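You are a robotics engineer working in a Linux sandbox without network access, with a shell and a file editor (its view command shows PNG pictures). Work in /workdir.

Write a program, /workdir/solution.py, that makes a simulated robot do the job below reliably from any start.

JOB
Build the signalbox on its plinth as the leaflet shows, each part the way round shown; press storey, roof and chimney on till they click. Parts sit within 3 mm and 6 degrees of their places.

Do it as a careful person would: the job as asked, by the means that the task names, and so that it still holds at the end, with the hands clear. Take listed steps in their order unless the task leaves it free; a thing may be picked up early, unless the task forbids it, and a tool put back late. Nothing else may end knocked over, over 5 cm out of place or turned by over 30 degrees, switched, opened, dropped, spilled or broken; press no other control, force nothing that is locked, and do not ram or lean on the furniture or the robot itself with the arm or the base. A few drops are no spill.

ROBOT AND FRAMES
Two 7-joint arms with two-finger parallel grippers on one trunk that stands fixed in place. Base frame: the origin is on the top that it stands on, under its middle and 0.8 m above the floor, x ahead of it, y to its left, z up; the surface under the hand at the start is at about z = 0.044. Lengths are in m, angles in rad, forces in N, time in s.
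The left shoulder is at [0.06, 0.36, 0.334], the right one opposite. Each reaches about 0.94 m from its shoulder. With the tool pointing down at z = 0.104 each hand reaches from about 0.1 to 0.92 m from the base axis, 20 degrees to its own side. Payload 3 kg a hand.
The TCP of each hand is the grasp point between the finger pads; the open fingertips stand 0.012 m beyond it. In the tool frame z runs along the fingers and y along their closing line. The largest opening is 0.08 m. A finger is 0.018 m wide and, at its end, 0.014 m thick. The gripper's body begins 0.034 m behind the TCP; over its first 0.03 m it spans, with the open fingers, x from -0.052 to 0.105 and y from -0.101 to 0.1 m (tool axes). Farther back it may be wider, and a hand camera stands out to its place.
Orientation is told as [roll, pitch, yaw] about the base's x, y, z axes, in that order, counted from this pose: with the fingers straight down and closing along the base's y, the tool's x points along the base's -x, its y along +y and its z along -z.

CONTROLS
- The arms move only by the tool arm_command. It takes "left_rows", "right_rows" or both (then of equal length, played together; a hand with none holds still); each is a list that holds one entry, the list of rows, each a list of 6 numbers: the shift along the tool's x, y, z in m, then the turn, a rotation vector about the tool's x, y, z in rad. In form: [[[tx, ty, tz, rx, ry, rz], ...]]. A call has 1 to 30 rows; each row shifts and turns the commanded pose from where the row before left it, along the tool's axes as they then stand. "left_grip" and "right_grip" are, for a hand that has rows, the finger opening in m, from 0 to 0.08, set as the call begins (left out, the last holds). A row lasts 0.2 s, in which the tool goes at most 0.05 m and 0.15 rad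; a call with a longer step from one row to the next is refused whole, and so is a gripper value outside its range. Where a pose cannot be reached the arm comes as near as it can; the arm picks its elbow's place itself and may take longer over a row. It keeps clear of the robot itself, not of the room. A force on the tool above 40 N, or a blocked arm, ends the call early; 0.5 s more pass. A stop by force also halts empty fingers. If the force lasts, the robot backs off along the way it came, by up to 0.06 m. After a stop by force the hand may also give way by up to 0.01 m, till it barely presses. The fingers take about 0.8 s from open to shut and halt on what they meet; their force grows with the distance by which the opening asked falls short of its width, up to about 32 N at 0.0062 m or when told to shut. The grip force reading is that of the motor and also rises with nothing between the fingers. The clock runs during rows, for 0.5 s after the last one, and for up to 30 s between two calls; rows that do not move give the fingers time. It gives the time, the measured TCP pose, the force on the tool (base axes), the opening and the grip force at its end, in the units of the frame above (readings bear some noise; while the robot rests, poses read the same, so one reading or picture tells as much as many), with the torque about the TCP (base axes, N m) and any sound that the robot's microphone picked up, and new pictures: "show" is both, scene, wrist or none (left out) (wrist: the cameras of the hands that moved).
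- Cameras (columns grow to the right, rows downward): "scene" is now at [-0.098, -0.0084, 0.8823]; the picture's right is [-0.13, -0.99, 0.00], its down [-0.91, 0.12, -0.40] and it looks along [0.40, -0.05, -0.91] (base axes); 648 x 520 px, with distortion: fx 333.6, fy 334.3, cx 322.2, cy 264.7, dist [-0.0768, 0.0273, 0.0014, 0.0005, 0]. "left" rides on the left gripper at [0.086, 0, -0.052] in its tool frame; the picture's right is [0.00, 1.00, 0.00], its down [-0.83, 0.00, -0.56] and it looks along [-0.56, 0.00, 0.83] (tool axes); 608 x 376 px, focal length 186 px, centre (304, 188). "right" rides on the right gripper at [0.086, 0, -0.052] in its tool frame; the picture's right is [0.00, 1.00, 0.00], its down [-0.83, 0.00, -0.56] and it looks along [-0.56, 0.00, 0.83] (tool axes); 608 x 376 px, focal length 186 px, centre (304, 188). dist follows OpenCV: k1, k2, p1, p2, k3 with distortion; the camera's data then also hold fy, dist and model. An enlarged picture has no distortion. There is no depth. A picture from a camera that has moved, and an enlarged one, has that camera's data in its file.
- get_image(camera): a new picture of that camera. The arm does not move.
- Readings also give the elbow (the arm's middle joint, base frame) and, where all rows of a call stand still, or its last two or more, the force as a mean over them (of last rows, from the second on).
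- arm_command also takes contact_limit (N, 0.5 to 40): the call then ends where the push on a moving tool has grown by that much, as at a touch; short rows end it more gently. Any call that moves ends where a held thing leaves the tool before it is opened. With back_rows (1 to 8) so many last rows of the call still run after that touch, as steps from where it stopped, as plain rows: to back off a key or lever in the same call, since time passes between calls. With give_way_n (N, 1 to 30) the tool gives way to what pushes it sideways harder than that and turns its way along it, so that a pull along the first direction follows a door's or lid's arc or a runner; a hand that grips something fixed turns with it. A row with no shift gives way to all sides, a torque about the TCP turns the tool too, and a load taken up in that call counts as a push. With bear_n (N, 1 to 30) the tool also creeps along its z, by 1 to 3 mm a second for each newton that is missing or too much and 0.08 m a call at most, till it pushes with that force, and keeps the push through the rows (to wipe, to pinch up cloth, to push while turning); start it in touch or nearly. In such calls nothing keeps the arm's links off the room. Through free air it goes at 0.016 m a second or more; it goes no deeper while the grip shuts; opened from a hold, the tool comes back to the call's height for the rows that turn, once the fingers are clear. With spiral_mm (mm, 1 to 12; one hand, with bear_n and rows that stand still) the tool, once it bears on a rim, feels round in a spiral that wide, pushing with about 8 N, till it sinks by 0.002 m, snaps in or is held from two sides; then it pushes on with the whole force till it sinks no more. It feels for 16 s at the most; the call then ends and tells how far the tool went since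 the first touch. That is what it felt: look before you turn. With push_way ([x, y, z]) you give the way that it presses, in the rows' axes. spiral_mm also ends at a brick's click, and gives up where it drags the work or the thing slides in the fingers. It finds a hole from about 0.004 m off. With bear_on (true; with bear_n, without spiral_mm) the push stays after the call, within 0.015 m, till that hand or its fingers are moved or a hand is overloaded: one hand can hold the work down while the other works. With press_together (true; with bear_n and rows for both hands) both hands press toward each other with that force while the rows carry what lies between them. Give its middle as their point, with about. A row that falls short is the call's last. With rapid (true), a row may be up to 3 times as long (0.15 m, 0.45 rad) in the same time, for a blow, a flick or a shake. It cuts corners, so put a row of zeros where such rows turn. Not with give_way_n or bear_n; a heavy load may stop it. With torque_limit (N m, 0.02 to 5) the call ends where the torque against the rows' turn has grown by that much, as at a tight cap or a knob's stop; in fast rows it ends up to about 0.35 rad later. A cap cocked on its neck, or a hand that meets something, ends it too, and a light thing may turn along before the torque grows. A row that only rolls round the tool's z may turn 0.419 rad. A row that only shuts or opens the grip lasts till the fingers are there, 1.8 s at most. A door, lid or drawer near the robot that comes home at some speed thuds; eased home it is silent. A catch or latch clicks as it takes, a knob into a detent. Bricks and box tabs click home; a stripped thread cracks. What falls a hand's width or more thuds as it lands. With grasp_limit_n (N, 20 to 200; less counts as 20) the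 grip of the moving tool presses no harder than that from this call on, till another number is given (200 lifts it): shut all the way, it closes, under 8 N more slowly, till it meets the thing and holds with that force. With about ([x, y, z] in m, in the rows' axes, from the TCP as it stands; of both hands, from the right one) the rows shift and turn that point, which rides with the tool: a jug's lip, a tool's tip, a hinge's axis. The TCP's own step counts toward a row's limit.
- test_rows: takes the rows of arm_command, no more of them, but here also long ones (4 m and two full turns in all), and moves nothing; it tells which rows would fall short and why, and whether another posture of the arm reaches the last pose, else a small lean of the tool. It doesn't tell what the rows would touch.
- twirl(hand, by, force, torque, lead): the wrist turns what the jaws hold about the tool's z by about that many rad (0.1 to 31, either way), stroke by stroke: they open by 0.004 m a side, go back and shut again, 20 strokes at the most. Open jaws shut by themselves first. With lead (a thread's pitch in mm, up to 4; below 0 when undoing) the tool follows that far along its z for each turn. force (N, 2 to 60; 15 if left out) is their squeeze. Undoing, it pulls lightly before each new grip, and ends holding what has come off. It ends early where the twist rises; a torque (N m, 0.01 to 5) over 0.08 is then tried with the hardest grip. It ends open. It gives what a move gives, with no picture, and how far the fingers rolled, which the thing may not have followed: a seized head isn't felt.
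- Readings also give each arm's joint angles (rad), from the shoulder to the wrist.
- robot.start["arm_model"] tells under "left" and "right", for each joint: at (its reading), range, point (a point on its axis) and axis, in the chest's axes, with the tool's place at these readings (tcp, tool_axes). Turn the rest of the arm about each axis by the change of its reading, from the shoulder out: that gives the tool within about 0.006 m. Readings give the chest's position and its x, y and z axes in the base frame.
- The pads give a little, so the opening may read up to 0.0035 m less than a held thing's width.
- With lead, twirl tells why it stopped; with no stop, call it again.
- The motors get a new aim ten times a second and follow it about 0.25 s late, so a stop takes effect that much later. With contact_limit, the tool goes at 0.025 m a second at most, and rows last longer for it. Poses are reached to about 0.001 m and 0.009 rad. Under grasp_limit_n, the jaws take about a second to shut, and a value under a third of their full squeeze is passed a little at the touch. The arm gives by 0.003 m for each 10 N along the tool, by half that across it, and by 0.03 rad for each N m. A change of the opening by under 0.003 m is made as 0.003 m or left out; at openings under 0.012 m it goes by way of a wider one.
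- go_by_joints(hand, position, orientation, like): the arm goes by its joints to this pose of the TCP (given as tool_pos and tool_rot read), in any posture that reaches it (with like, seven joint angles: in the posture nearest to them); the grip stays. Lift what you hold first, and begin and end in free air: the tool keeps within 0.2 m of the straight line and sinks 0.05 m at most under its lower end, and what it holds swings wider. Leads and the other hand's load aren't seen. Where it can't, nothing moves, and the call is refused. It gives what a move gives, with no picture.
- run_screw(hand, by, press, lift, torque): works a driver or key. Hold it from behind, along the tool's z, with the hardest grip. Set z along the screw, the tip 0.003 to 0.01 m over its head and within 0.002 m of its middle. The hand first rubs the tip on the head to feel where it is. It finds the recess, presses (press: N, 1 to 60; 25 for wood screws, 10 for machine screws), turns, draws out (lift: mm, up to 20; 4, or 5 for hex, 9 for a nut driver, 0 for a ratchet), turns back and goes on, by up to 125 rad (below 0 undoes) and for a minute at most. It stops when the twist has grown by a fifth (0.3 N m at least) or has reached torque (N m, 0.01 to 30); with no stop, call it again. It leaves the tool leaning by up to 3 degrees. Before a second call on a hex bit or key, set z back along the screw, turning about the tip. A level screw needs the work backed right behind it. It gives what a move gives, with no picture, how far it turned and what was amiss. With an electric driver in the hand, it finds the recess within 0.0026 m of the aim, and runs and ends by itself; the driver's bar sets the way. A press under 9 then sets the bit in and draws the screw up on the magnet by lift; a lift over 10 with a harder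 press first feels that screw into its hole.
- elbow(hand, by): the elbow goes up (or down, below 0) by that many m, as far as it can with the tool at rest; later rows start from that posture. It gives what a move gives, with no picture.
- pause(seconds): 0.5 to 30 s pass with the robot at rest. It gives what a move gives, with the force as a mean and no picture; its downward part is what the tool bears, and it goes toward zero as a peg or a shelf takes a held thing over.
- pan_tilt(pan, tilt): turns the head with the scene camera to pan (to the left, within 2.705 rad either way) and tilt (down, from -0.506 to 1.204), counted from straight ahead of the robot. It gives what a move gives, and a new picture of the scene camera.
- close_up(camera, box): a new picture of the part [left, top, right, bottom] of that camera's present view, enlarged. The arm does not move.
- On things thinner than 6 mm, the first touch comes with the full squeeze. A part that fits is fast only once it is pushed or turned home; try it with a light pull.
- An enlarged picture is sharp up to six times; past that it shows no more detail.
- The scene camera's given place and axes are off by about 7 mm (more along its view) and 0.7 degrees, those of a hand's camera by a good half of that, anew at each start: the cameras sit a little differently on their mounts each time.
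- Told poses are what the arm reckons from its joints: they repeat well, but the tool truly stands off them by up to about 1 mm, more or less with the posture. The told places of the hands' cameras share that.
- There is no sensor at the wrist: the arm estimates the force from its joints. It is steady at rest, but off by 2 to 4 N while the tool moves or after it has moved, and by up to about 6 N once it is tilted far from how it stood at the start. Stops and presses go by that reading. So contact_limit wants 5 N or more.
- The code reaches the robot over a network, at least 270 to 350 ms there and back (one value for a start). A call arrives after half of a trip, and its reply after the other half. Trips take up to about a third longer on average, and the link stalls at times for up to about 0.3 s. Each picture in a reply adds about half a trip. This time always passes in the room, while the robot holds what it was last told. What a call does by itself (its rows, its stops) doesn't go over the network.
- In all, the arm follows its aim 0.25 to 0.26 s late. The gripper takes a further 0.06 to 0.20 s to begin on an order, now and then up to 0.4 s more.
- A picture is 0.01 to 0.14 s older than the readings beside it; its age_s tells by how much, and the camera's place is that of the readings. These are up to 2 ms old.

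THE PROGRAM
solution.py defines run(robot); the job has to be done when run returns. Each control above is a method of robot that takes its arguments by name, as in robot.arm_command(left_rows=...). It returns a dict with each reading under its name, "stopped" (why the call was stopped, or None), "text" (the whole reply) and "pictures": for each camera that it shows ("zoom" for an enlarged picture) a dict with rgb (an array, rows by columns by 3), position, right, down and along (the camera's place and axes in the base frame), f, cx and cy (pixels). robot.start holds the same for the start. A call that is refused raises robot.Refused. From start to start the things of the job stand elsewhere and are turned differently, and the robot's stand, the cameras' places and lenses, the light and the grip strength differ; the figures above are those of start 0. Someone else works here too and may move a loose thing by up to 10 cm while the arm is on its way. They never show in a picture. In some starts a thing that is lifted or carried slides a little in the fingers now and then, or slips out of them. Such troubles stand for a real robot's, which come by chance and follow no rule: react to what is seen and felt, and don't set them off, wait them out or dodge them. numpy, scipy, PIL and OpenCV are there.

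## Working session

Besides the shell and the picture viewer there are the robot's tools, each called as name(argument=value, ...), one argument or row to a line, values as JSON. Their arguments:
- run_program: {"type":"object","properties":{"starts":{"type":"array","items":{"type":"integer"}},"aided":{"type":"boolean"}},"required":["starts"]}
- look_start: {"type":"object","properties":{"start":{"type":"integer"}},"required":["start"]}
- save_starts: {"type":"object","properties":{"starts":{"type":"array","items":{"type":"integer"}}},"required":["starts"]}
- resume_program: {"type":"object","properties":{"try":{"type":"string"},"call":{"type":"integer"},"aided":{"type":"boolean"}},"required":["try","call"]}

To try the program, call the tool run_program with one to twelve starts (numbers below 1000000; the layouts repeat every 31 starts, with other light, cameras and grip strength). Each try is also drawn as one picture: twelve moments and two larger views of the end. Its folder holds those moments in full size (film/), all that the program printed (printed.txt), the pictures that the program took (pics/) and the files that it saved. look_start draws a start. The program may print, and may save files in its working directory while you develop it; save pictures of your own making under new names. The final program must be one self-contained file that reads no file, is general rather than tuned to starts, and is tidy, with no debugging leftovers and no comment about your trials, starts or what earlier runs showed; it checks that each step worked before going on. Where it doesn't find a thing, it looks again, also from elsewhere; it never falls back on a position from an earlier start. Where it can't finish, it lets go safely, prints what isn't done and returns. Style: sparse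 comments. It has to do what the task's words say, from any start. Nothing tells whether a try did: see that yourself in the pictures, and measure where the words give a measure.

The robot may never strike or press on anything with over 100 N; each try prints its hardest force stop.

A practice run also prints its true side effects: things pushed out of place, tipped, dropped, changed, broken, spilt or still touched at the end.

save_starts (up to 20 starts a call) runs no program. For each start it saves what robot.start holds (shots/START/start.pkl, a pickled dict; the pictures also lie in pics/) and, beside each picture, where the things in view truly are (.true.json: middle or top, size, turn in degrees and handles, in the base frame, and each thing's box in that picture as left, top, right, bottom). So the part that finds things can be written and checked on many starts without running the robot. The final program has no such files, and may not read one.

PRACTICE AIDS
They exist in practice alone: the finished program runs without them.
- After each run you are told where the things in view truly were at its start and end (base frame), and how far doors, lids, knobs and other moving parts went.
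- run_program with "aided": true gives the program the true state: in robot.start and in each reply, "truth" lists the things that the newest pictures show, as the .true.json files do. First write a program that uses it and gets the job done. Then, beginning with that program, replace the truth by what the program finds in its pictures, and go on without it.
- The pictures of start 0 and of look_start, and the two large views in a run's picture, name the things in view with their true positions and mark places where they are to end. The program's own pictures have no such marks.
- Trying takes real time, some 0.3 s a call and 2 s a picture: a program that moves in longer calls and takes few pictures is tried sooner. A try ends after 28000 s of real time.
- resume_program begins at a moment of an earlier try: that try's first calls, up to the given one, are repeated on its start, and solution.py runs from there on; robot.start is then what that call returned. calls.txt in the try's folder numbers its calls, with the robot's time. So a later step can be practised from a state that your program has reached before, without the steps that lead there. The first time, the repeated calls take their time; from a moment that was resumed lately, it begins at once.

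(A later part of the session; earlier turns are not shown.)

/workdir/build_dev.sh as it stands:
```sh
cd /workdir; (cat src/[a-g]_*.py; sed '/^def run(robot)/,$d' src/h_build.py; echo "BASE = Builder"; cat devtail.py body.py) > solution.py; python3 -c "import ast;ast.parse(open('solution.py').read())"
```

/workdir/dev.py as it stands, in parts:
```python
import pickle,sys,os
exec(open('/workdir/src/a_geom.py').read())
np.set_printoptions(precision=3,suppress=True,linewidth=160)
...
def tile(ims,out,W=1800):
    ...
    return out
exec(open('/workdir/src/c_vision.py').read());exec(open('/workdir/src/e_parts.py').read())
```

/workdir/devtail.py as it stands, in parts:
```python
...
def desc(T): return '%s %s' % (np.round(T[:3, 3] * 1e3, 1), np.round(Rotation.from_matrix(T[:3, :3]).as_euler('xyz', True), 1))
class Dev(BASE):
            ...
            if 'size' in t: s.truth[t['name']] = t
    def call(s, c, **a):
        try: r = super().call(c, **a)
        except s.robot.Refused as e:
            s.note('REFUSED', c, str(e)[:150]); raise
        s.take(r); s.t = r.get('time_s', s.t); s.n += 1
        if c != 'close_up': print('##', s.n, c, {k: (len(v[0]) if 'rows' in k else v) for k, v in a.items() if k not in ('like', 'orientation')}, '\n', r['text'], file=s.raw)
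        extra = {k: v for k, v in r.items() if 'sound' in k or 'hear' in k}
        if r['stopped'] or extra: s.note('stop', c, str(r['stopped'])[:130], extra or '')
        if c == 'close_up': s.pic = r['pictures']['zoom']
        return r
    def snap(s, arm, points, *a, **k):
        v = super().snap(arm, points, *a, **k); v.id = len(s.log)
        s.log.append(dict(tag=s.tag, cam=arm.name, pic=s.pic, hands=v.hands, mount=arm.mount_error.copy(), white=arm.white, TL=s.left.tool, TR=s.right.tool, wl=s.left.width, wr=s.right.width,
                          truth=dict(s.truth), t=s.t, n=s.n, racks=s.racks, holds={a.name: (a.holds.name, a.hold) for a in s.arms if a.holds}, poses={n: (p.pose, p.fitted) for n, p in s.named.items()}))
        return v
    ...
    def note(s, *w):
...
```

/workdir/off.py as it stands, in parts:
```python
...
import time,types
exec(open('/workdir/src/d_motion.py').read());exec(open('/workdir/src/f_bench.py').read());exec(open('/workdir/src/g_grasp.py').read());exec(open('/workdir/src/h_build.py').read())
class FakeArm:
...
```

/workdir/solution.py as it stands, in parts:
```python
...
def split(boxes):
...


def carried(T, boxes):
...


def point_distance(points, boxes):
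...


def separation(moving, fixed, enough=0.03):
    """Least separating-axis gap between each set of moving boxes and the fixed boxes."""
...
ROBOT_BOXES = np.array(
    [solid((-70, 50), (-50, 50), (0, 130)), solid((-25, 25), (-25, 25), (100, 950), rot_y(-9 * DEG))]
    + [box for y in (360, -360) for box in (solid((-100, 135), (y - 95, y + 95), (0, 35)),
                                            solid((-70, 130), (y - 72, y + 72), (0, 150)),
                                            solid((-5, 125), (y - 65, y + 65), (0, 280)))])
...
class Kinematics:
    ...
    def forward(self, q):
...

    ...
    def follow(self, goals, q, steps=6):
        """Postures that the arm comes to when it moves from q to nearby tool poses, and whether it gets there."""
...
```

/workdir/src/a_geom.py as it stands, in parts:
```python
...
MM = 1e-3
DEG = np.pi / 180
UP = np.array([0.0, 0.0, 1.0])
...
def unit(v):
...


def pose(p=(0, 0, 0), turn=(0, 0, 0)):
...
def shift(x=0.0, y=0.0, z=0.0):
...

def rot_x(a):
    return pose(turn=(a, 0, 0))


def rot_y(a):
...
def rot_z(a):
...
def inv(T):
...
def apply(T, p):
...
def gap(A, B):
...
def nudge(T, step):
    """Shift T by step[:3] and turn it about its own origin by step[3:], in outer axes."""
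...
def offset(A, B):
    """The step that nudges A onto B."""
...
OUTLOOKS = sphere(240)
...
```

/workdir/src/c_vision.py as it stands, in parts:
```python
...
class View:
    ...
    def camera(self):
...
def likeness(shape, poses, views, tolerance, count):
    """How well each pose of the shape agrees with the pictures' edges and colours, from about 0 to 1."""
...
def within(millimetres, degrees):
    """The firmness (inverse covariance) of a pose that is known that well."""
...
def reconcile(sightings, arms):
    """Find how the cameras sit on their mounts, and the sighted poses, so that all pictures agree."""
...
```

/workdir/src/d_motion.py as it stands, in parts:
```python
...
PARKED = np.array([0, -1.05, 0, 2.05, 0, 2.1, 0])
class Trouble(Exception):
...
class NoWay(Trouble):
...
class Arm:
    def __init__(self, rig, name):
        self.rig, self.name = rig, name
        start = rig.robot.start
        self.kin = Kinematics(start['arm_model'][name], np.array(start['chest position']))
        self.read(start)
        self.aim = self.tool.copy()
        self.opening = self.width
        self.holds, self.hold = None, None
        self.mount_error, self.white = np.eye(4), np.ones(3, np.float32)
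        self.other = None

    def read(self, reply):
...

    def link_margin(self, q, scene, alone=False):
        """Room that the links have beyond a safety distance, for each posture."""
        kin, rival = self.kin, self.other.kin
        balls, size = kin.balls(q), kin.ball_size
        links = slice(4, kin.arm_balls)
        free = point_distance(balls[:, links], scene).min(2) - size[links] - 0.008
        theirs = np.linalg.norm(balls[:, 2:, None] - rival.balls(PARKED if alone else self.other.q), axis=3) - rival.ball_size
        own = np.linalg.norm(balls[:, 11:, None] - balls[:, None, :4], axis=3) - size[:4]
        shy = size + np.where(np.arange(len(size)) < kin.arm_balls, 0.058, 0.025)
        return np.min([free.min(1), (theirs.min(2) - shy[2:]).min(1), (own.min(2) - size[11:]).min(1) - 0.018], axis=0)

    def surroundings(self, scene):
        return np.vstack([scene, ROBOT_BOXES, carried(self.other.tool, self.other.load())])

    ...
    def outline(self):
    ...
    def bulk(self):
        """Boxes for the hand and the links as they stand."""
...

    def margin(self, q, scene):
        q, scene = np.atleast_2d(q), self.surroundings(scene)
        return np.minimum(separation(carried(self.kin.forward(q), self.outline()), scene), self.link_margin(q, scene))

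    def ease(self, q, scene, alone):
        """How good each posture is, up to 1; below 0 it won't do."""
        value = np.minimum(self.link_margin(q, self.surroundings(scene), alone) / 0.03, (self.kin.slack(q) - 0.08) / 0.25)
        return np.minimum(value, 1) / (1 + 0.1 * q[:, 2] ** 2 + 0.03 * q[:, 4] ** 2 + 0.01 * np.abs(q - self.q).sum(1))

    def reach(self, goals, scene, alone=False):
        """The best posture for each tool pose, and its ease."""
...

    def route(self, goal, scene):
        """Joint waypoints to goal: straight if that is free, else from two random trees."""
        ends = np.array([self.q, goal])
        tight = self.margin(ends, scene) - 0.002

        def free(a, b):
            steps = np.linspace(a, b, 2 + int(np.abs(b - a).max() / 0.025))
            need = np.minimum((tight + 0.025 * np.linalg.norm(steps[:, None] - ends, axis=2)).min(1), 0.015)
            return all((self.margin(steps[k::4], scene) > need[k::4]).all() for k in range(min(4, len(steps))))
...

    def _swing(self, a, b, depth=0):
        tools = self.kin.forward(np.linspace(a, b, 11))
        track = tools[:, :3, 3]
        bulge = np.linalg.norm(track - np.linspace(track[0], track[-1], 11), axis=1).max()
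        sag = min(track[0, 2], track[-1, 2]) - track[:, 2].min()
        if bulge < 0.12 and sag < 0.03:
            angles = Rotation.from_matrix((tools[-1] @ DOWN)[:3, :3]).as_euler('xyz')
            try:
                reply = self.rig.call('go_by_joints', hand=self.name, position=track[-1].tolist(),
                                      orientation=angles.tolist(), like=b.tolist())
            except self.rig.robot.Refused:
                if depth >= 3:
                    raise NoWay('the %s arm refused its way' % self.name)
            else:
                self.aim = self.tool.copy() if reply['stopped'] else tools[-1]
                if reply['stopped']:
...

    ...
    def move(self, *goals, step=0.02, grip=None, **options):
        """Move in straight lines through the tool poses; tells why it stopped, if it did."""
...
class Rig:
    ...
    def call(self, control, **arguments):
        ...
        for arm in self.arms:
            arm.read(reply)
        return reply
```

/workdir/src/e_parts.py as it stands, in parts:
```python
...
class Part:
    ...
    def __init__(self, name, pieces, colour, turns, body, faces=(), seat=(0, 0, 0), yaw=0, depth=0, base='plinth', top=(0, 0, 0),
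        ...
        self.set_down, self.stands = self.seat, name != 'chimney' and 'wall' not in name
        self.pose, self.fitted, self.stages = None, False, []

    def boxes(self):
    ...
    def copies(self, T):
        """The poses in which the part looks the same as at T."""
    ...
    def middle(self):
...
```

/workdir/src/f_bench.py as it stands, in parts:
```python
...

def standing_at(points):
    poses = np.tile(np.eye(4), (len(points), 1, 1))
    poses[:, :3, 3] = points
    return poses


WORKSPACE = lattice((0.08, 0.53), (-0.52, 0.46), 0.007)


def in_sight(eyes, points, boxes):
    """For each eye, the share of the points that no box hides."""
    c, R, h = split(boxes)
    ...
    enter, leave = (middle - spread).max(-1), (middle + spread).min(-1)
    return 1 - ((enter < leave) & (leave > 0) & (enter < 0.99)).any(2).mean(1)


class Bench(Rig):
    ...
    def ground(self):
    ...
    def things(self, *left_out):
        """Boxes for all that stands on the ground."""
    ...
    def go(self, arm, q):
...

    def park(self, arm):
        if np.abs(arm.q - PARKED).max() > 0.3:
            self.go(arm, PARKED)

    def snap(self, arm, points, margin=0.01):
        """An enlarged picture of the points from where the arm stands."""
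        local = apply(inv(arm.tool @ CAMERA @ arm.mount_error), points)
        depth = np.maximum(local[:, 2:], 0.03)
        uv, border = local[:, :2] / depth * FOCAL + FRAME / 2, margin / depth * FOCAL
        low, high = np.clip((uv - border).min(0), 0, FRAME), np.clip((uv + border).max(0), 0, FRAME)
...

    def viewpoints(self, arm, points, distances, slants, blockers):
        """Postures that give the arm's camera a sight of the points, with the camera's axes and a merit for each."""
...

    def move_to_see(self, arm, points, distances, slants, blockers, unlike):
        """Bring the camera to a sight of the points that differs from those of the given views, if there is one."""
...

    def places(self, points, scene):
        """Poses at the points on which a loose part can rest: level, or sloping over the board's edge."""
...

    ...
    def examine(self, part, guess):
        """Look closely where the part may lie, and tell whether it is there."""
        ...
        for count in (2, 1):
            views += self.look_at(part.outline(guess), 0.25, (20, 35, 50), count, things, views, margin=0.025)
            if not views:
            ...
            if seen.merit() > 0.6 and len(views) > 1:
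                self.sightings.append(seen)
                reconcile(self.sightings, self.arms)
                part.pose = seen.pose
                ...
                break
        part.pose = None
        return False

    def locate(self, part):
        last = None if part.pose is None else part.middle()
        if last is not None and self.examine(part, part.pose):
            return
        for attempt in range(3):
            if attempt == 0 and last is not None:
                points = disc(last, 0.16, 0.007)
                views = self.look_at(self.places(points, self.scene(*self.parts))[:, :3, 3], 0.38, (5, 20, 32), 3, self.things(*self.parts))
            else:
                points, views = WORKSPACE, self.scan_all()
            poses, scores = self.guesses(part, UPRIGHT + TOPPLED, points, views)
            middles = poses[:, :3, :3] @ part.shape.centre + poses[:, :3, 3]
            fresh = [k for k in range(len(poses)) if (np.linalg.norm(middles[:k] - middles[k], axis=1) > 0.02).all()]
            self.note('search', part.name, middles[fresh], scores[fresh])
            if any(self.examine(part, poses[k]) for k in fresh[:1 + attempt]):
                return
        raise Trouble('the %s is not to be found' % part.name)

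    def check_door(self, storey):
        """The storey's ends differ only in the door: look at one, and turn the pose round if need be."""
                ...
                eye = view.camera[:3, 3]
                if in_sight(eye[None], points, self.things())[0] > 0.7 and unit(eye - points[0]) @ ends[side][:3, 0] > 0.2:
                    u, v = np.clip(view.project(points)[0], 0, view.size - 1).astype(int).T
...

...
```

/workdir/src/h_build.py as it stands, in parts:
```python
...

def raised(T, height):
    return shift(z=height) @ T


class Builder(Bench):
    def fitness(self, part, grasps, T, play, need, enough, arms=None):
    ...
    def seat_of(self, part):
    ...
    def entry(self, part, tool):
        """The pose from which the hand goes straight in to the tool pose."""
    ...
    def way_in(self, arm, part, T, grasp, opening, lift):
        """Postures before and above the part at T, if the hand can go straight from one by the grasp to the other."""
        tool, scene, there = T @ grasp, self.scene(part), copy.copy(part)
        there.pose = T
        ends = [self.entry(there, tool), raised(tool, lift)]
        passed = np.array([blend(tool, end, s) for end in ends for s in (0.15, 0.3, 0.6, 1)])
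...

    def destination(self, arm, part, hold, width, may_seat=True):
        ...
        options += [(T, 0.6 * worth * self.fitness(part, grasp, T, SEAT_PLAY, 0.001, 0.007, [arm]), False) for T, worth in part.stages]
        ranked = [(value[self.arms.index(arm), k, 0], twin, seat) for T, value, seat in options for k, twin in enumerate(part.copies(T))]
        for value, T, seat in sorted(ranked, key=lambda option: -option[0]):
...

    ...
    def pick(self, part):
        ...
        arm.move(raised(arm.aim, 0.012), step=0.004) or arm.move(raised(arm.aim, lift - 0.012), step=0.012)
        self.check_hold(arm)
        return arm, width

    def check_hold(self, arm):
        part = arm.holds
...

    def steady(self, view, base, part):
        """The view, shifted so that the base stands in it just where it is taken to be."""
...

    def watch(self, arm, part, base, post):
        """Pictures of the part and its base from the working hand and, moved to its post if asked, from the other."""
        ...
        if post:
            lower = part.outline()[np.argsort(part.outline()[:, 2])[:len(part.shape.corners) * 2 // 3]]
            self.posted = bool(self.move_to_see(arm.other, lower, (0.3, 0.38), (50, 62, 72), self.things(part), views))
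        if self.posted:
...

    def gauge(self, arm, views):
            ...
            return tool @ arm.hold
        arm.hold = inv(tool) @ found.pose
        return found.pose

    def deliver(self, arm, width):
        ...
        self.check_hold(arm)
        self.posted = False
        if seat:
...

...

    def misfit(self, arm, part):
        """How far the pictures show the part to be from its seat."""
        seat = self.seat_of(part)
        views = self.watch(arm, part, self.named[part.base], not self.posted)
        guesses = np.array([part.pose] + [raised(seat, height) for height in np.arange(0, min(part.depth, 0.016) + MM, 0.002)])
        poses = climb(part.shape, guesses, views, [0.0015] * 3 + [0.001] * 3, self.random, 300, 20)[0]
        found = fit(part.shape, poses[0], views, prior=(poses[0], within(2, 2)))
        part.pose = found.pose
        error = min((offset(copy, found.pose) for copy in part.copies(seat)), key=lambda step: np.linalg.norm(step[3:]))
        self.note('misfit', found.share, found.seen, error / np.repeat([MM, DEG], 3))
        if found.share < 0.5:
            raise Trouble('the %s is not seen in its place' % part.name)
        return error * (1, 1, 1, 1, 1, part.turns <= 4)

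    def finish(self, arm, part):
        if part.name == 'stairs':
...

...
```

View /workdir/v/a.png

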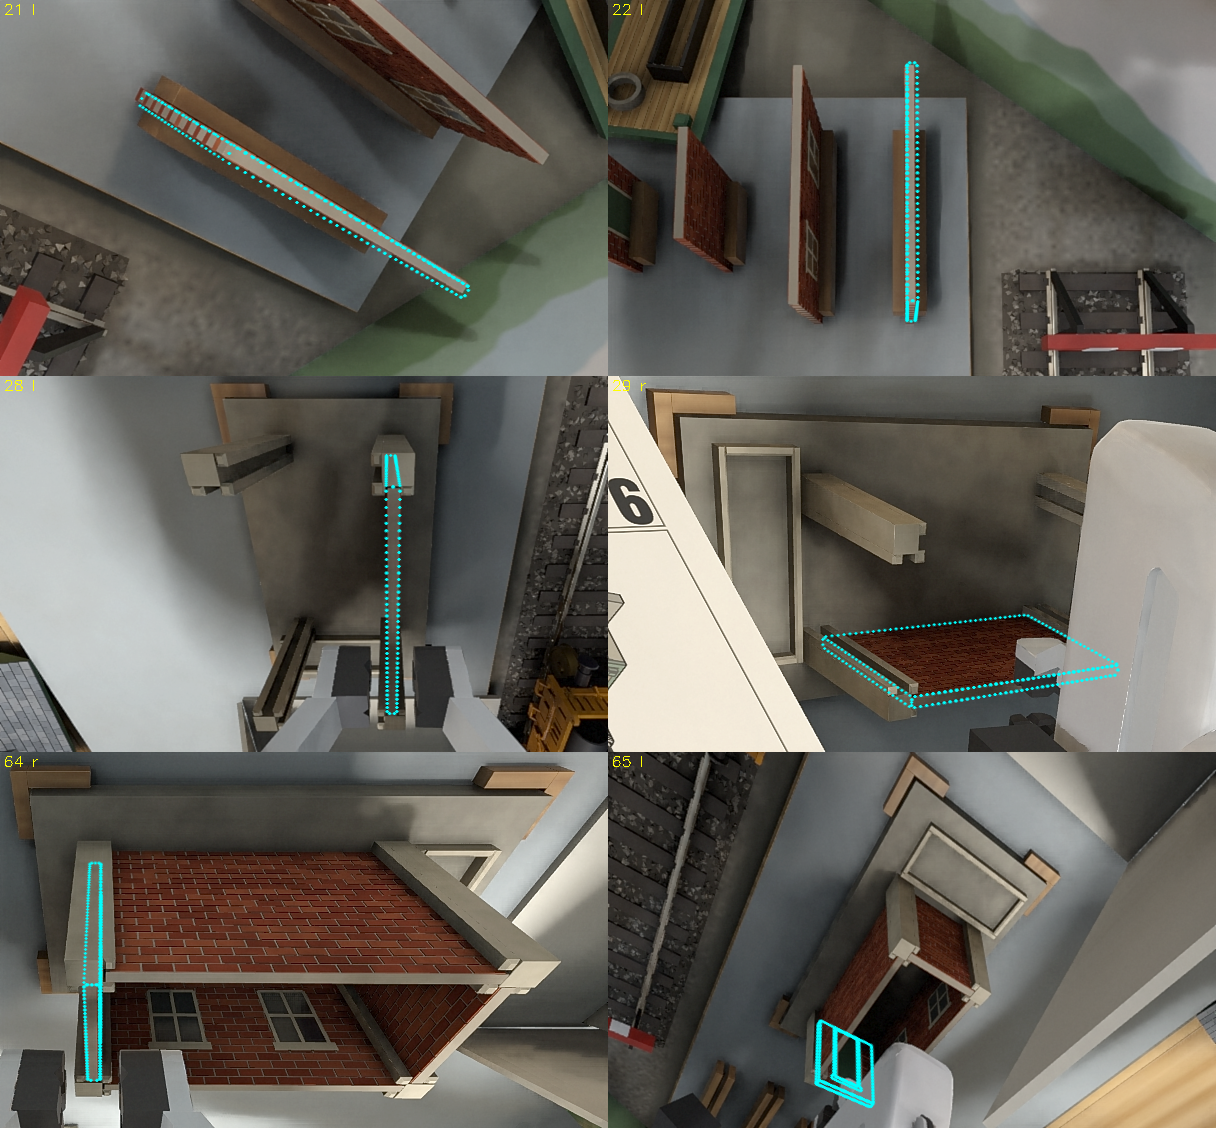

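```bash
cd /workdir && cp -r src src_v1 && python3 - <<'EOF'
import re
def sub(f,a,b,n=1):
    s=open(f).read()
    assert s.count(a)>=1,(f,a)
    open(f,'w').write(s.replace(a,b) if n==0 else s.replace(a,b,n))
def between(f,a,b,new):
    s=open(f).read();i=s.index(a);j=s.index(b,i)
    open(f,'w').write(s[:i]+new+s[j:])
f='src/d_motion.py'
sub(f,"self.holds, self.hold = None, None","self.holds, self.hold, self.held_width = None, None, 0.0")
between(f,"    def link_margin(self","    def surroundings",'''    def check_hold(self):
        part = self.holds
        if part is None:
            return
        part.pose = self.tool @ self.hold
        if self.width < 0.0006:
            self.holds, self.aim = None, self.tool.copy()
            part.forget()
            raise Trouble('the %s slipped out of the fingers' % part.name)
        if abs(self.width - self.held_width) > 0.003:
            self.held_width, self.aim = self.width, self.tool.copy()
            raise Trouble('the %s shifted in the fingers' % part.name)

    def link_margins(self, q, scene, alone=False):
        """Room that the links have beyond a safety distance: to the scene, to the other arm and to each other."""
        kin, rival = self.kin, self.other.kin
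        balls, size = kin.balls(q), kin.ball_size
        links = slice(4, kin.arm_balls)
        free = point_distance(balls[:, links], scene).min(2) - size[links] - 0.008
        shy = size + np.where(np.arange(len(size)) < kin.arm_balls, 0.03, 0.012)
        theirs = np.linalg.norm(balls[:, 2:, None] - rival.balls(PARKED if alone else self.other.q), axis=3) - shy
        own = np.linalg.norm(balls[:, 11:, None] - balls[:, None, :4], axis=3) - size[:4]
        return np.c_[free.min(1), (theirs.min(2) - shy[2:]).min(1), (own.min(2) - size[11:]).min(1) - 0.018]

''')
between(f,"    def margin(self","    def ease",'''    def margins(self, q, scene):
        q, scene = np.atleast_2d(q), self.surroundings(scene)
        return np.c_[separation(carried(self.kin.forward(q), self.outline()), scene), self.link_margins(q, scene)]

''')
sub(f,"self.link_margin(q, self.surroundings(scene), alone) / 0.03","self.link_margins(q, self.surroundings(scene), alone).min(1) / 0.03")
between(f,"    def route(self","    def _swing",'''    def detours(self, goal):
        """Joint paths to goal by way of postures above and beside the straight one, the shortest first."""
        asides = standing_at([(x, y, z) for z in (0.025, 0.05, 0.08, 0.12, 0.18) for x, y in ((0, 0), (-0.06, 0), (-0.03, 0.06), (-0.03, -0.06))])
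        vias = []
        for q in np.linspace(self.q, goal, 5):
            vias.append(self.kin.follow(asides @ self.kin.forward(q), np.tile(q, (len(asides), 1)))[0])
        paths = [[self.q] + [vias[i][k] for i in stops] + [goal] for stops in ([0], [2], [4], [0, 4], [1, 3]) for k in range(len(asides))]
        lengths = [np.linalg.norm(np.diff(self.kin.forward(path)[:, :3, 3], axis=0), axis=1).sum() + 0.01 * len(path) for path in paths]
        return [paths[k] for k in np.argsort(lengths)]

    def route(self, goal, scene):
        """Joint waypoints to goal: straight if that is free, else by a short detour, else from two random trees."""
        ends = np.array([self.q, goal])
        tight = self.margins(ends, scene) - 0.001

        def free(a, b):
            steps = np.linspace(a, b, 2 + int(np.abs(b - a).max() / 0.025))
            away = np.linalg.norm(steps[:, None] - ends, axis=2)[..., None]
            need = np.minimum((tight + np.where(tight > 0, 0.025, 0.1) * away).min(1), 0.015)
            return all((self.margins(steps[k::4], scene) > need[k::4]).all() for k in range(min(4, len(steps))))

        if free(self.q, goal):
            return [self.q, goal]
        for path in self.detours(goal):
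            if all(free(a, b) for a, b in zip(path, path[1:])):
                return path
        trees = [[[self.q]], [[goal]]]
        low = np.maximum(ends.min(0) - 0.7, self.kin.low + 0.1)
        high = np.minimum(ends.max(0) + 0.7, self.kin.high - 0.1)
        for k in range(900):
            mine, theirs = trees[k % 2], trees[1 - k % 2]
            aim = self.rig.random.uniform(low, high)
            if k % 10 > 5:
                aim = self.kin.follow(shift(*self.rig.random.normal((0, 0, 0.08), 0.06)) @ self.kin.forward(mine[0][0]), mine[0])[0][0]
            branch = min(mine, key=lambda path: np.linalg.norm(path[-1] - aim))
            new = branch[-1] + (aim - branch[-1]) * min(1, 0.6 / (np.linalg.norm(aim - branch[-1]) + 1e-9))
            if not free(branch[-1], new):
                continue
            mine.append(branch + [new])
            meet = min(theirs, key=lambda path: np.linalg.norm(path[-1] - new))
            if free(new, meet[-1]):
                path = (mine[-1] + meet[::-1])[::-1 if k % 2 else 1]
                short = [0]
                while short[-1] < len(path) - 1:
                    i = short[-1]
                    short.append(next(j for j in range(len(path) - 1, i, -1) if j == i + 1 or free(path[i], path[j])))
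                return [path[i] for i in short]
        raise NoWay('no free way for the %s arm' % self.name)

    def withdraw(self, scene):
        """Back a hand that stands close among things out into the open, by the straight way with most room."""
        ways = [unit(way) for way in (UP, -self.tool[:3, 2], UP - self.tool[:3, 2]) if np.linalg.norm(way) > 0.1]
        tracks = np.array([standing_at(np.outer(np.arange(17) * 0.005, way)) @ self.tool for way in ways])
        room = np.array([separation(carried(track, self.outline()), self.surroundings(scene), 0.008) for track in tracks])
        if room[0, 0] < 0.003:
            best = room.sum(1).argmax()
            self.move(tracks[best, room[best].argmax()], step=0.005, contact_limit=12)

    def travel(self, goal, scene):
        self.withdraw(scene)
        path = self.route(goal, scene)
        for a, b in zip(path, path[1:]):
            self._swing(a, b)

''')
sub(f,'''            arm.read(reply)
        return reply''','''            arm.read(reply)
        for arm in self.arms:
            arm.check_hold()
        return reply''')
f='src/f_bench.py'
between(f,"def standing_at","WORKSPACE =","")
sub('src/a_geom.py',"def rot_x(a):",'''def standing_at(points):
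    poses = np.tile(np.eye(4), (len(points), 1, 1))
    poses[:, :3, 3] = points
    return poses


def raised(T, height):
    return shift(z=height) @ T


def rot_x(a):''')
between('src/h_build.py',"def raised(","class Builder","")
sub(f,'"""For each eye, the share of the points that no box hides."""','"""For each eye, which of the points no box hides."""')
sub(f,"return 1 - ((enter < leave) & (leave > 0) & (enter < 0.99)).any(2).mean(1)\n",'''return ~((enter < leave) & (leave > 0) & (enter < 0.99)).any(2)


def insight(part, eyes, boxes, count=80):
    """How firmly a picture from each eye would fix the part's pose."""
    shape, T = part.shape, part.pose
    points, runs = apply(T, shape.points[:count]), shape.runs[:count] @ T[:3, :3].T
    outlook = ((apply(inv(T), eyes) - shape.centre) @ OUTLOOKS.T).argmax(1)
    rays = points - eyes[:, None]
    pull = np.cross(rays, runs) / (rays ** 2).sum(2, keepdims=True)
    pull *= (shape.edge_shows[outlook, :count] & in_sight(eyes, points, boxes))[..., None]
    J = np.concatenate([pull, np.cross(points - part.middle(), pull) / shape.radius], 2)
    return J.transpose(0, 2, 1) @ J


def outline_of(target):
    return target.outline() if isinstance(target, Part) else target


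def sight_worth(target, eyes, boxes, earlier):
    """What a picture of a part, or of some points, from each eye would add to those from the earlier eyes."""
    if isinstance(target, Part):
        firmness = insight(target, np.vstack([eyes] + earlier), boxes)
        return np.linalg.det(4 * np.eye(6) + firmness[len(eyes):].sum(0) + firmness[:len(eyes)]) ** 0.5
    ways = unit(np.vstack([eyes] + earlier) - target.mean(0))
    aside = np.linalg.norm(np.cross(ways[:len(eyes), None], ways[len(eyes):]), axis=2).min(1, initial=1)
    return in_sight(eyes, target[::1 + len(target) // 40], boxes).mean(1) ** 2 * (0.15 + aside)
''')
between(f,"    def viewpoints","    def places",'''    def move_to_see(self, arm, target, distances, slants, blockers, earlier):
        """Bring the camera to the sight of the target that adds most to the earlier views, if there is one."""
        points, scene = outline_of(target), self.scene(arm.holds)
        aims = [rot_z(azimuth) @ rot_y(np.pi - slant * DEG) @ shift(z=-distance)
                for distance in np.atleast_1d(distances) for slant in slants for azimuth in np.arange(12) * np.pi / 6]
        aims = shift(*(points.min(0) + points.max(0)) / 2) @ np.array(aims)
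        worth = sight_worth(target, aims[:, :3, 3], np.vstack([blockers, arm.other.bulk(), ROBOT_BOXES]), [view.camera[:3, 3] for view in earlier])
        holds = np.array([rot_z(roll * DEG) @ rot_x(-0.25) @ inv(CAMERA) for roll in (90, 30, 150, -90)])
        goals, worth = (aims[:, None] @ holds).reshape(-1, 4, 4), np.repeat(worth, len(holds))
        free = separation(carried(goals, arm.outline()), arm.surroundings(scene)) > 0.025
        free &= worth > 0.15 * (worth * free).max()
        q, ease = arm.reach(goals[free], scene)
        merit = np.clip(ease - 0.03, 0, 0.6) * worth[free] / (1 + 0.05 * np.abs(q - arm.q).sum(1))
        for view in earlier:
            merit *= 1 + 0.15 * np.linalg.norm(goals[free, :3, 1] - view.camera[:3, 0], axis=1)
        for k in np.argsort(-merit)[:min(4, np.count_nonzero(merit))]:
            with contextlib.suppress(NoWay):
                self.go(arm, q[k])
                return True
        return False

    def look(self, arm, target, distances, slants, count, blockers, earlier=(), margin=0.01):
        views = []
        while len(views) < count and self.move_to_see(arm, target, distances, slants, blockers, list(earlier) + views):
            views.append(self.snap(arm, outline_of(target), margin))
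        return views

    def look_at(self, target, *how, **more):
        """The same, with the nearer arm if it can."""
        for arm in self.arms if outline_of(target)[:, 1].mean() > -0.04 else self.arms[::-1]:
            if arm.holds is None:
                self.park(arm.other)
                views = self.look(arm, target, *how, **more)
                if views:
                    return views
        return []

''')
between(f,"    def park(","    def snap",'''    def park(self, arm):
        if np.abs(arm.q - PARKED).max() > 0.3:
            try:
                self.go(arm, PARKED)
            except NoWay:
                self.go(arm.other, PARKED)
                self.go(arm, PARKED)

''')
sub(f,"self.look_at(part.outline(guess), 0.25,","self.look_at(part, 0.25,")
sub(f,"in_sight(eye[None], points, self.things())[0] > 0.7","in_sight(eye[None], points, self.things()).mean() > 0.7")
sub(f,'''                self.sightings.append(seen)
''','''                self.settle(part, seen)
                self.sightings.append(seen)
''')
sub(f,'''        part.pose = None
        return False

    def locate(self, part):
        last = None if part.pose is None else part.middle()
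        if last is not None and self.examine(part, part.pose):
            return
''','''        part.pose = None
        return False

    def settle(self, part, seen):
        """Where the part is seen to lie about level on the table or the board, take it to lie just so."""
        reconcile(self.sightings + [seen], self.arms)
        up = seen.pose[2, :3]
        lean = np.cross(seen.pose[:3, np.abs(up).argmax()] * np.sign(up[np.abs(up).argmax()]), UP)
        level = nudge(seen.pose, np.r_[0, 0, 0, lean])
        for floor in self.ground():
            sink = part.outline(level)[:, 2].min() - floor[2] - floor[14]
            if np.linalg.norm(lean) < 2 * DEG and abs(sink) < 0.003:
                seen.home, seen.hold = raised(level, -sink), within((1e3, 1e3, 0.7), (0.3, 0.3, 100))

    def locate(self, part):
        if part.pose is not None:
            guess = part.pose
            part.forget()
            if self.examine(part, guess):
                return
        last = part.last_seen
''')
f='src/e_parts.py'
sub(f,"self.pose, self.fitted, self.stages = None, False, []\n",'''self.pose, self.last_seen, self.fitted, self.stages = None, None, False, []

    def at(self, T):
        twin = copy.copy(self)
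        twin.pose = T
        return twin

    def forget(self):
        self.pose, self.last_seen = None, self.middle()
''')
f='src/h_build.py'
sub(f,'''        tool, scene, there = T @ grasp, self.scene(part), copy.copy(part)
        there.pose = T
        ends = [self.entry(there, tool), raised(tool, lift)]''','''        tool, scene = T @ grasp, self.scene(part)
        ends = [self.entry(part.at(T), tool), raised(tool, lift)]''')
sub(f,'''        ranked = [(value[self.arms.index(arm), k, 0], twin, seat) for T, value, seat in options for k, twin in enumerate(part.copies(T))]''',
'''        ranked = [(value[self.arms.index(arm), k, 0] / (1 + 0.1 * gap(twin, part.pose)[1]), twin, seat)
                  for T, value, seat in options for k, twin in enumerate(part.copies(T))]''')
between(f,"    def check_hold","    def steady","")
sub(f,"        self.check_hold(arm)\n        return arm, width","        return arm, width")
sub(f,"        self.check_hold(arm)\n        self.posted = False","        self.posted = False")
sub(f,"                self.check_hold(arm)\n","")
sub(f,'''            lower = part.outline()[np.argsort(part.outline()[:, 2])[:len(part.shape.corners) * 2 // 3]]
            self.posted = bool(self.move_to_see(arm.other, lower, (0.3, 0.38), (50, 62, 72), self.things(part), views))''',
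'''            self.posted = self.move_to_see(arm.other, part, (0.3, 0.38), (40, 52, 62, 72), self.things(part), views)''')
sub(f,"        arm.hold = inv(tool) @ found.pose\n","        arm.hold = inv(tool) @ found.pose\n        part.pose = arm.tool @ arm.hold\n")
between(f,"    def misfit","    def finish",'''    def misfit(self, arm, part):
        """How far the pictures show the part to be from its seat."""
        seat = min(part.copies(self.seat_of(part)), key=lambda twin: gap(twin, part.pose)[1])
        views = self.watch(arm, part, self.named[part.base], not self.posted)
        guesses = [raised(seat, height) for height in np.arange(0, min(part.depth, 0.016) + MM, 0.002)] + [part.pose]
        fits = [fit(part.shape, T, views, prior=(T, within(0.7, 1))) for T in guesses]
        merits = [likeness(part.shape, found.pose[None], views, 0.0008, 400)[0] + 0.5 * found.share for found in fits]
        found = fits[np.argmax(merits) if max(merits) > merits[0] + 0.02 else 0]
        part.pose, error = found.pose, offset(seat @ shift(*part.shape.centre), found.pose @ shift(*part.shape.centre))
        self.note('misfit', found.share, found.seen, error / np.repeat([MM, DEG], 3), np.array(merits))
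        if found.share < 0.5:
            raise Trouble('the %s is not seen in its place' % part.name)
        return error * (1, 1, 1, 1, 1, part.turns <= 4)

''')
f='devtail.py'
sub(f,'''        extra = {k: v for k, v in r.items() if 'sound' in k or 'hear' in k}''','''        extra = [l for l in r['text'].split('\\n') if l.strip() and not l.strip().startswith(('left', 'right', 'chest', 'head', 'time_s', 'stopped', 'truth'))] if c != 'close_up' else []''')
sub(f,"    def call(s, c, **a):\n        try: r = super().call(c, **a)","    def call(s, c, **a):\n        try: r = super().call(c, **a)\n        except Trouble as e:\n            s.n += 1; s.note('in', c, [desc(x.tool) for x in s.arms]); raise")
EOF
sh build_dev.sh && python3 -c "import ast;ast.parse(open('/workdir/solution.py').read())" && cat t4.py | head -50
```

```text
from off import *
notes=[];B.note=lambda *w: notes.append(w)
for s in eval(sys.argv[1]):
    layout(s);out=[]
    for p in B.parts:
        if len(sys.argv)<3 or any(k in p.name for k in sys.argv[2:]):
          o=p.name[:5]
          for rep in range(4):
            try:
                arm,q,ap,op,g,w=B.choose_grasp(p);o+=' %s%.2g%s'%(arm.name[0].upper(),notes[-1][2],'k%d'%notes[-1][4] if notes[-1][4] else '');T,q,seat=B.destination(arm,p,inv(g),w)
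            except Trouble as e: o+=' **'+('NOGRASP' if 'lies' in str(e) else 'NOSET');break
            finally:
                for a in B.arms: a.holds=None
            p.pose=T
            if seat: break
          out.append(o)
        p.pose=B.seat_of(p)
    print(s,'|'.join(out),flush=True)
```

run_program(
  starts=[36,38,40],
  aided=true,
)

```text
start 36: the program ran to its end; ended at 839 s after 400 calls; force stops 0; side effects: none; picture: runs/017_start36/film.png
truly, at the start (base frame, m): long blind wall middle [0.497, 0.26, 0.044], turned -90.0 degrees; short blind wall middle [0.407, 0.26, 0.044], turned -90.0 degrees; door wall middle [0.362, 0.26, 0.044], turned -90.0 degrees; window wall middle [0.452, 0.26, 0.044], turned -90.0 degrees; plank floor middle [0.372, 0.359, 0.018], turned 82.0 degrees; lever frame middle [0.211, -0.278, 0.034], turned 135.0 degrees; black model heater middle [0.257, -0.31, 0.036], turned -90.0 degrees; green staircase middle [0.293, -0.175, 0.046], turned 125.0 degrees; glazed storey middle [0.161, 0.17, 0.036], turned -174.0 degrees; brick chimney middle [0.261, -0.429, 0.022], turned 146.0 degrees; leaflet middle [0.44, -0.257, 0.147], turned -90.0 degrees; tied bundle of pipes middle [0.577, -0.116, 0.072], turned -90.0 degrees; pipe with the small wire loop middle [0.613, -0.105, 0.071], turned -90.0 degrees; yellow wagon middle [0.594, -0.122, 0.04], turned -90.0 degrees; bucket link middle [0.595, -0.403, 0.173], turned to 0.0 degrees (shut 0.0, open 80.0); bucket rocker middle [0.603, -0.405, 0.184], turned to -0.0 degrees (shut 0.0, open 80.0)
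truly, at the end (base frame, m): long blind wall middle [0.455, 0.08, 0.054], turned -90.0 degrees; short blind wall middle [0.429, 0.028, 0.054], turned 180.0 degrees; door wall middle [0.43, 0.132, 0.054], turned 180.0 degrees; window wall middle [0.403, 0.08, 0.054], turned -90.0 degrees; plank floor middle [0.43, 0.08, 0.088], turned -90.0 degrees; lever frame middle [0.211, -0.278, 0.034], turned 135.0 degrees; black model heater middle [0.44, 0.116, 0.11], turned -46.0 degrees; green staircase middle [0.293, -0.175, 0.046], turned 125.0 degrees; slate roof middle [0.164, -0.067, 0.021], turned 83.0 degrees; brick chimney middle [0.261, -0.429, 0.022], turned 146.0 degrees; leaflet middle [0.44, -0.257, 0.147], turned -90.0 degrees; signalbox kit board middle [0.367, -0.07, 0.015], turned -90.0 degrees; rail joiner box middle [0.14, -0.386, -0.203], turned -2.0 degrees; spares board middle [0.15, -0.34, -0.223], turned -90.0 degrees; grey pipe middle [0.565, -0.421, 0.063], turned -90.0 degrees; tied bundle of pipes middle [0.577, -0.116, 0.072], turned -90.0 degrees
truly, parts that move: bucket link turns from 0 (shut) to 80 (open) degrees: 0 at the start, 0 to 0 on the way, 0 at the end; bucket rocker turns from 0 (shut) to 80 (open) degrees: -0 at the start, -0 to -0 on the way, -0 at the end; digger stick turns from 0 (shut) to 28 (open) degrees: -0 at the start, -0 to -0 on the way, -0 at the end; stick push rod turns from 0 (shut) to 80 (open) degrees: 0 at the start, 0 to 0 on the way, 0 at the end; servo horn turns from 0 (shut) to 80 (open) degrees: -0 at the start, -0 to -0 on the way, -0 at the end; yellow wagon fourth wheelset turns from 0 (shut) to 360 (open) degrees: -0 at the start, -0 to -0 on the way, -0 at the end; servo push rod turns from 0 (shut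) to 80 (open) degrees: 0 at the start, 0 to 0 on the way, 0 at the end; yellow wagon third wheelset turns from 0 (shut) to 360 (open) degrees: -0 at the start, -0 to -0 on the way, -0 at the end
577s no free way for the right arm
622s the right arm refused its way
689s the right arm refused its way
738s the right arm refused its way
782s the right arm refused its way
838s the right arm refused its way
run
    d.build()
    ~~~~~~~^^
  File "solution.py", line 1850, in build
    self.install(part)
    ~~~~~~~~~~~~^^^^^^
  File "solution.py", line 1893, in install
    s.tag = part.name; s.note('=====', part.name); return super().install(part)
                                                          ~~~~~~~~~~~~~~~^^^^^^
  File "solution.py", line 1845, in install
    raise Trouble('the %s would not go into its place' % part.name)
<run_path>.Trouble: the lever frame would not go into its place

838s cpu 128 fitted 6

start 38: the program ran to its end; ended at 630 s after 326 calls; force stops 0; side effects: none; picture: runs/017_start38/film.png
truly, at the start (base frame, m): long blind wall middle [0.497, 0.26, 0.044], turned -90.0 degrees; short blind wall middle [0.407, 0.26, 0.044], turned -90.0 degrees; door wall middle [0.362, 0.26, 0.044], turned -90.0 degrees; window wall middle [0.452, 0.26, 0.044], turned -90.0 degrees; plank floor middle [0.234, 0.328, 0.023], turned -117.0 degrees; lever frame middle [0.174, -0.213, 0.02], turned -56.0 degrees; black model heater middle [0.257, -0.31, 0.036], turned -90.0 degrees; green staircase middle [0.167, 0.159, 0.032], turned 149.0 degrees; glazed storey middle [0.316, 0.148, 0.042], turned 107.0 degrees; slate roof middle [0.188, -0.049, 0.028], turned 6.0 degrees; brick chimney middle [0.307, -0.26, 0.022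], turned -168.0 degrees; tied bundle of pipes middle [0.577, -0.117, 0.072], turned -90.0 degrees; pipe with the small wire loop middle [0.613, -0.105, 0.071], turned -90.0 degrees; yellow wagon middle [0.594, -0.122, 0.04], turned -90.0 degrees; model yard hut middle [0.691, -0.086, 0.075], turned -90.0 degrees; yellow wagon fourth wheelset middle [0.594, -0.009, 0.024], turned to -0.0 degrees (shut 0.0, open 360.0)
truly, at the end (base frame, m): long blind wall middle [0.456, 0.079, 0.054], turned -90.0 degrees; short blind wall middle [0.429, 0.027, 0.054], turned 180.0 degrees; door wall middle [0.43, 0.132, 0.054], turned 0.0 degrees; window wall middle [0.404, 0.08, 0.054], turned -90.0 degrees; plank floor middle [0.234, 0.328, 0.023], turned -117.0 degrees; lever frame middle [0.174, -0.213, 0.02], turned -56.0 degrees; black model heater middle [0.257, -0.31, 0.036], turned -90.0 degrees; green staircase middle [0.167, 0.159, 0.032], turned 149.0 degrees; glazed storey middle [0.316, 0.148, 0.042], turned 107.0 degrees; slate roof middle [0.188, -0.049, 0.028], turned 6.0 degrees; brick chimney middle [0.307, -0.26, 0.022], turned -168.0 degrees; stone plinth middle [0.429, 0.068, 0.049], turned -90.0 degrees; signalbox kit board middle [0.367, -0.07, 0.015], turned -90.0 degrees; yellow wagon fourth wheelset middle [0.594, -0.009, 0.024], turned to -0.0 degrees (shut 0.0, open 360.0)
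truly, parts that move: yellow wagon fourth wheelset turns from 0 (shut) to 360 (open) degrees: -0 at the start, -0 to -0 on the way, -0 at the end; digger stick turns from 0 (shut) to 28 (open) degrees: -0 at the start, -0 to -0 on the way, -0 at the end; servo push rod turns from 0 (shut) to 80 (open) degrees: 0 at the start, 0 to 0 on the way, 0 at the end; digger coupler turns from 0 (shut) to 22 (open) degrees: -0 at the start, -0 to -0 on the way, -0 at the end; lifting hook turns from 0 (shut) to 70 (open) degrees: -0 at the start, -0 to -0 on the way, -0 at the end; yellow wagon third wheelset turns from 0 (shut) to 360 (open) degrees: -0 at the start, -0 to -0 on the way, -0 at the end
442s the right arm refused its way
480s the right arm refused its way
517s the right arm refused its way
555s the right arm refused its way
592s the right arm refused its way
630s the right arm refused its way
8, in run
    d.build()
    ~~~~~~~^^
  File "solution.py", line 1850, in build
    self.install(part)
    ~~~~~~~~~~~~^^^^^^
  File "solution.py", line 1893, in install
    s.tag = part.name; s.note('=====', part.name); return super().install(part)
                                                          ~~~~~~~~~~~~~~~^^^^^^
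  File "solution.py", line 1845, in install
    raise Trouble('the %s would not go into its place' % part.name)
<run_path>.Trouble: the floor would not go into its place

630s cpu 71 fitted 4

start 40: the program ran to its end; ended at 1359 s after 674 calls; force stops 0; side effects: none; picture: runs/017_start40/film.png
truly, at the start (base frame, m): long blind wall middle [0.497, 0.26, 0.044], turned -90.0 degrees; short blind wall middle [0.407, 0.26, 0.044], turned -90.0 degrees; door wall middle [0.362, 0.26, 0.044], turned -90.0 degrees; window wall middle [0.452, 0.26, 0.044], turned -90.0 degrees; plank floor middle [0.231, 0.315, 0.023], turned -140.0 degrees; lever frame middle [0.263, -0.05, 0.034], turned -154.0 degrees; black model heater middle [0.257, -0.31, 0.036], turned -90.0 degrees; green staircase middle [0.277, 0.143, 0.046], turned 122.0 degrees; glazed storey middle [0.174, -0.11, 0.028], turned -89.0 degrees; slate roof middle [0.164, 0.125, 0.025], turned -179.0 degrees; brick chimney middle [0.315, -0.432, 0.022], turned -169.0 degrees; digger stick middle [0.628, -0.412, 0.229], turned to -0.0 degrees (shut 0.0, open 28.0); stick push rod middle [0.655, -0.417, 0.261], turned to 0.0 degrees (shut 0.0, open 80.0); servo horn middle [0.626, -0.425, 0.238], turned to -0.0 degrees (shut 0.0, open 80.0); bucket rocker middle [0.603, -0.405, 0.184], turned to -0.0 degrees (shut 0.0, open 80.0); servo push rod middle [0.612, -0.422, 0.214], turned to 0.0 degrees (shut 0.0, open 80.0)
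truly, at the end (base frame, m): long blind wall middle [0.456, 0.08, 0.054], turned -90.0 degrees; short blind wall middle [0.43, 0.028, 0.054], turned -180.0 degrees; door wall middle [0.43, 0.132, 0.054], turned 0.0 degrees; window wall middle [0.403, 0.08, 0.054], turned -90.0 degrees; plank floor middle [0.43, 0.08, 0.088], turned -90.0 degrees; lever frame middle [0.422, 0.074, 0.108], turned -90.0 degrees; green staircase middle [0.401, 0.006, 0.06], turned -90.0 degrees; glazed storey middle [0.43, 0.08, 0.116], turned -90.0 degrees; slate roof middle [0.43, 0.08, 0.157], turned -90.0 degrees; brick chimney middle [0.43, 0.11, 0.185], turned 0.0 degrees; signalbox kit board middle [0.367, -0.07, 0.015], turned -90.0 degrees; stone plinth middle [0.43, 0.068, 0.049], turned -90.0 degrees; leaflet middle [0.44, -0.257, 0.147], turned -90.0 degrees; yellow wagon fourth wheelset middle [0.594, -0.009, 0.024], turned to -0.0 degrees (shut 0.0, open 360.0); tied bundle of pipes middle [0.577, -0.117, 0.072], turned -90.0 degrees; yellow wagon middle [0.594, -0.122, 0.04], turned -90.0 degrees
truly, parts that move: digger stick turns from 0 (shut) to 28 (open) degrees: -0 at the start, -0 to -0 on the way, -0 at the end; stick push rod turns from 0 (shut) to 80 (open) degrees: 0 at the start, 0 to 0 on the way, 0 at the end; servo horn turns from 0 (shut) to 80 (open) degrees: -0 at the start, -0 to -0 on the way, -0 at the end; bucket rocker turns from 0 (shut) to 80 (open) degrees: -0 at the start, -0 to -0 on the way, -0 at the end; servo push rod turns from 0 (shut) to 80 (open) degrees: 0 at the start, 0 to 0 on the way, 0 at the end; yellow wagon fourth wheelset turns from 0 (shut) to 360 (open) degrees: -0 at the start, -0 to -0 on the way, -0 at the end; bucket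 link turns from 0 (shut) to 80 (open) degrees: 0 at the start, 0 to 0 on the way, 0 at the end; yellow wagon third wheelset turns from 0 (shut) to 360 (open) degrees: -0 at the start, -0 to -0 on the way, -0 at the end
solution.py:1890: UserWarning: Gimbal lock detected. Setting third angle to zero since it is not possible to uniquely determine all angles.
  print('[%d %.0fs p%d]' % (s.n, s.t, len(s.log)), *map(s.word, w), file=s.out)
1116s no hand can push on the stairs
1172s no hand can push on the stairs
1241s no hand can push on the stairs
1304s no hand can push on the stairs
1359s no hand can push on the stairs
, in run
    d.build()
    ~~~~~~~^^
  File "solution.py", line 1850, in build
    self.install(part)
    ~~~~~~~~~~~~^^^^^^
  File "solution.py", line 1893, in install
    s.tag = part.name; s.note('=====', part.name); return super().install(part)
                                                          ~~~~~~~~~~~~~~~^^^^^^
  File "solution.py", line 1845, in install
    raise Trouble('the %s would not go into its place' % part.name)
<run_path>.Trouble: the stairs would not go into its place

1359s cpu 155 fitted 10
```

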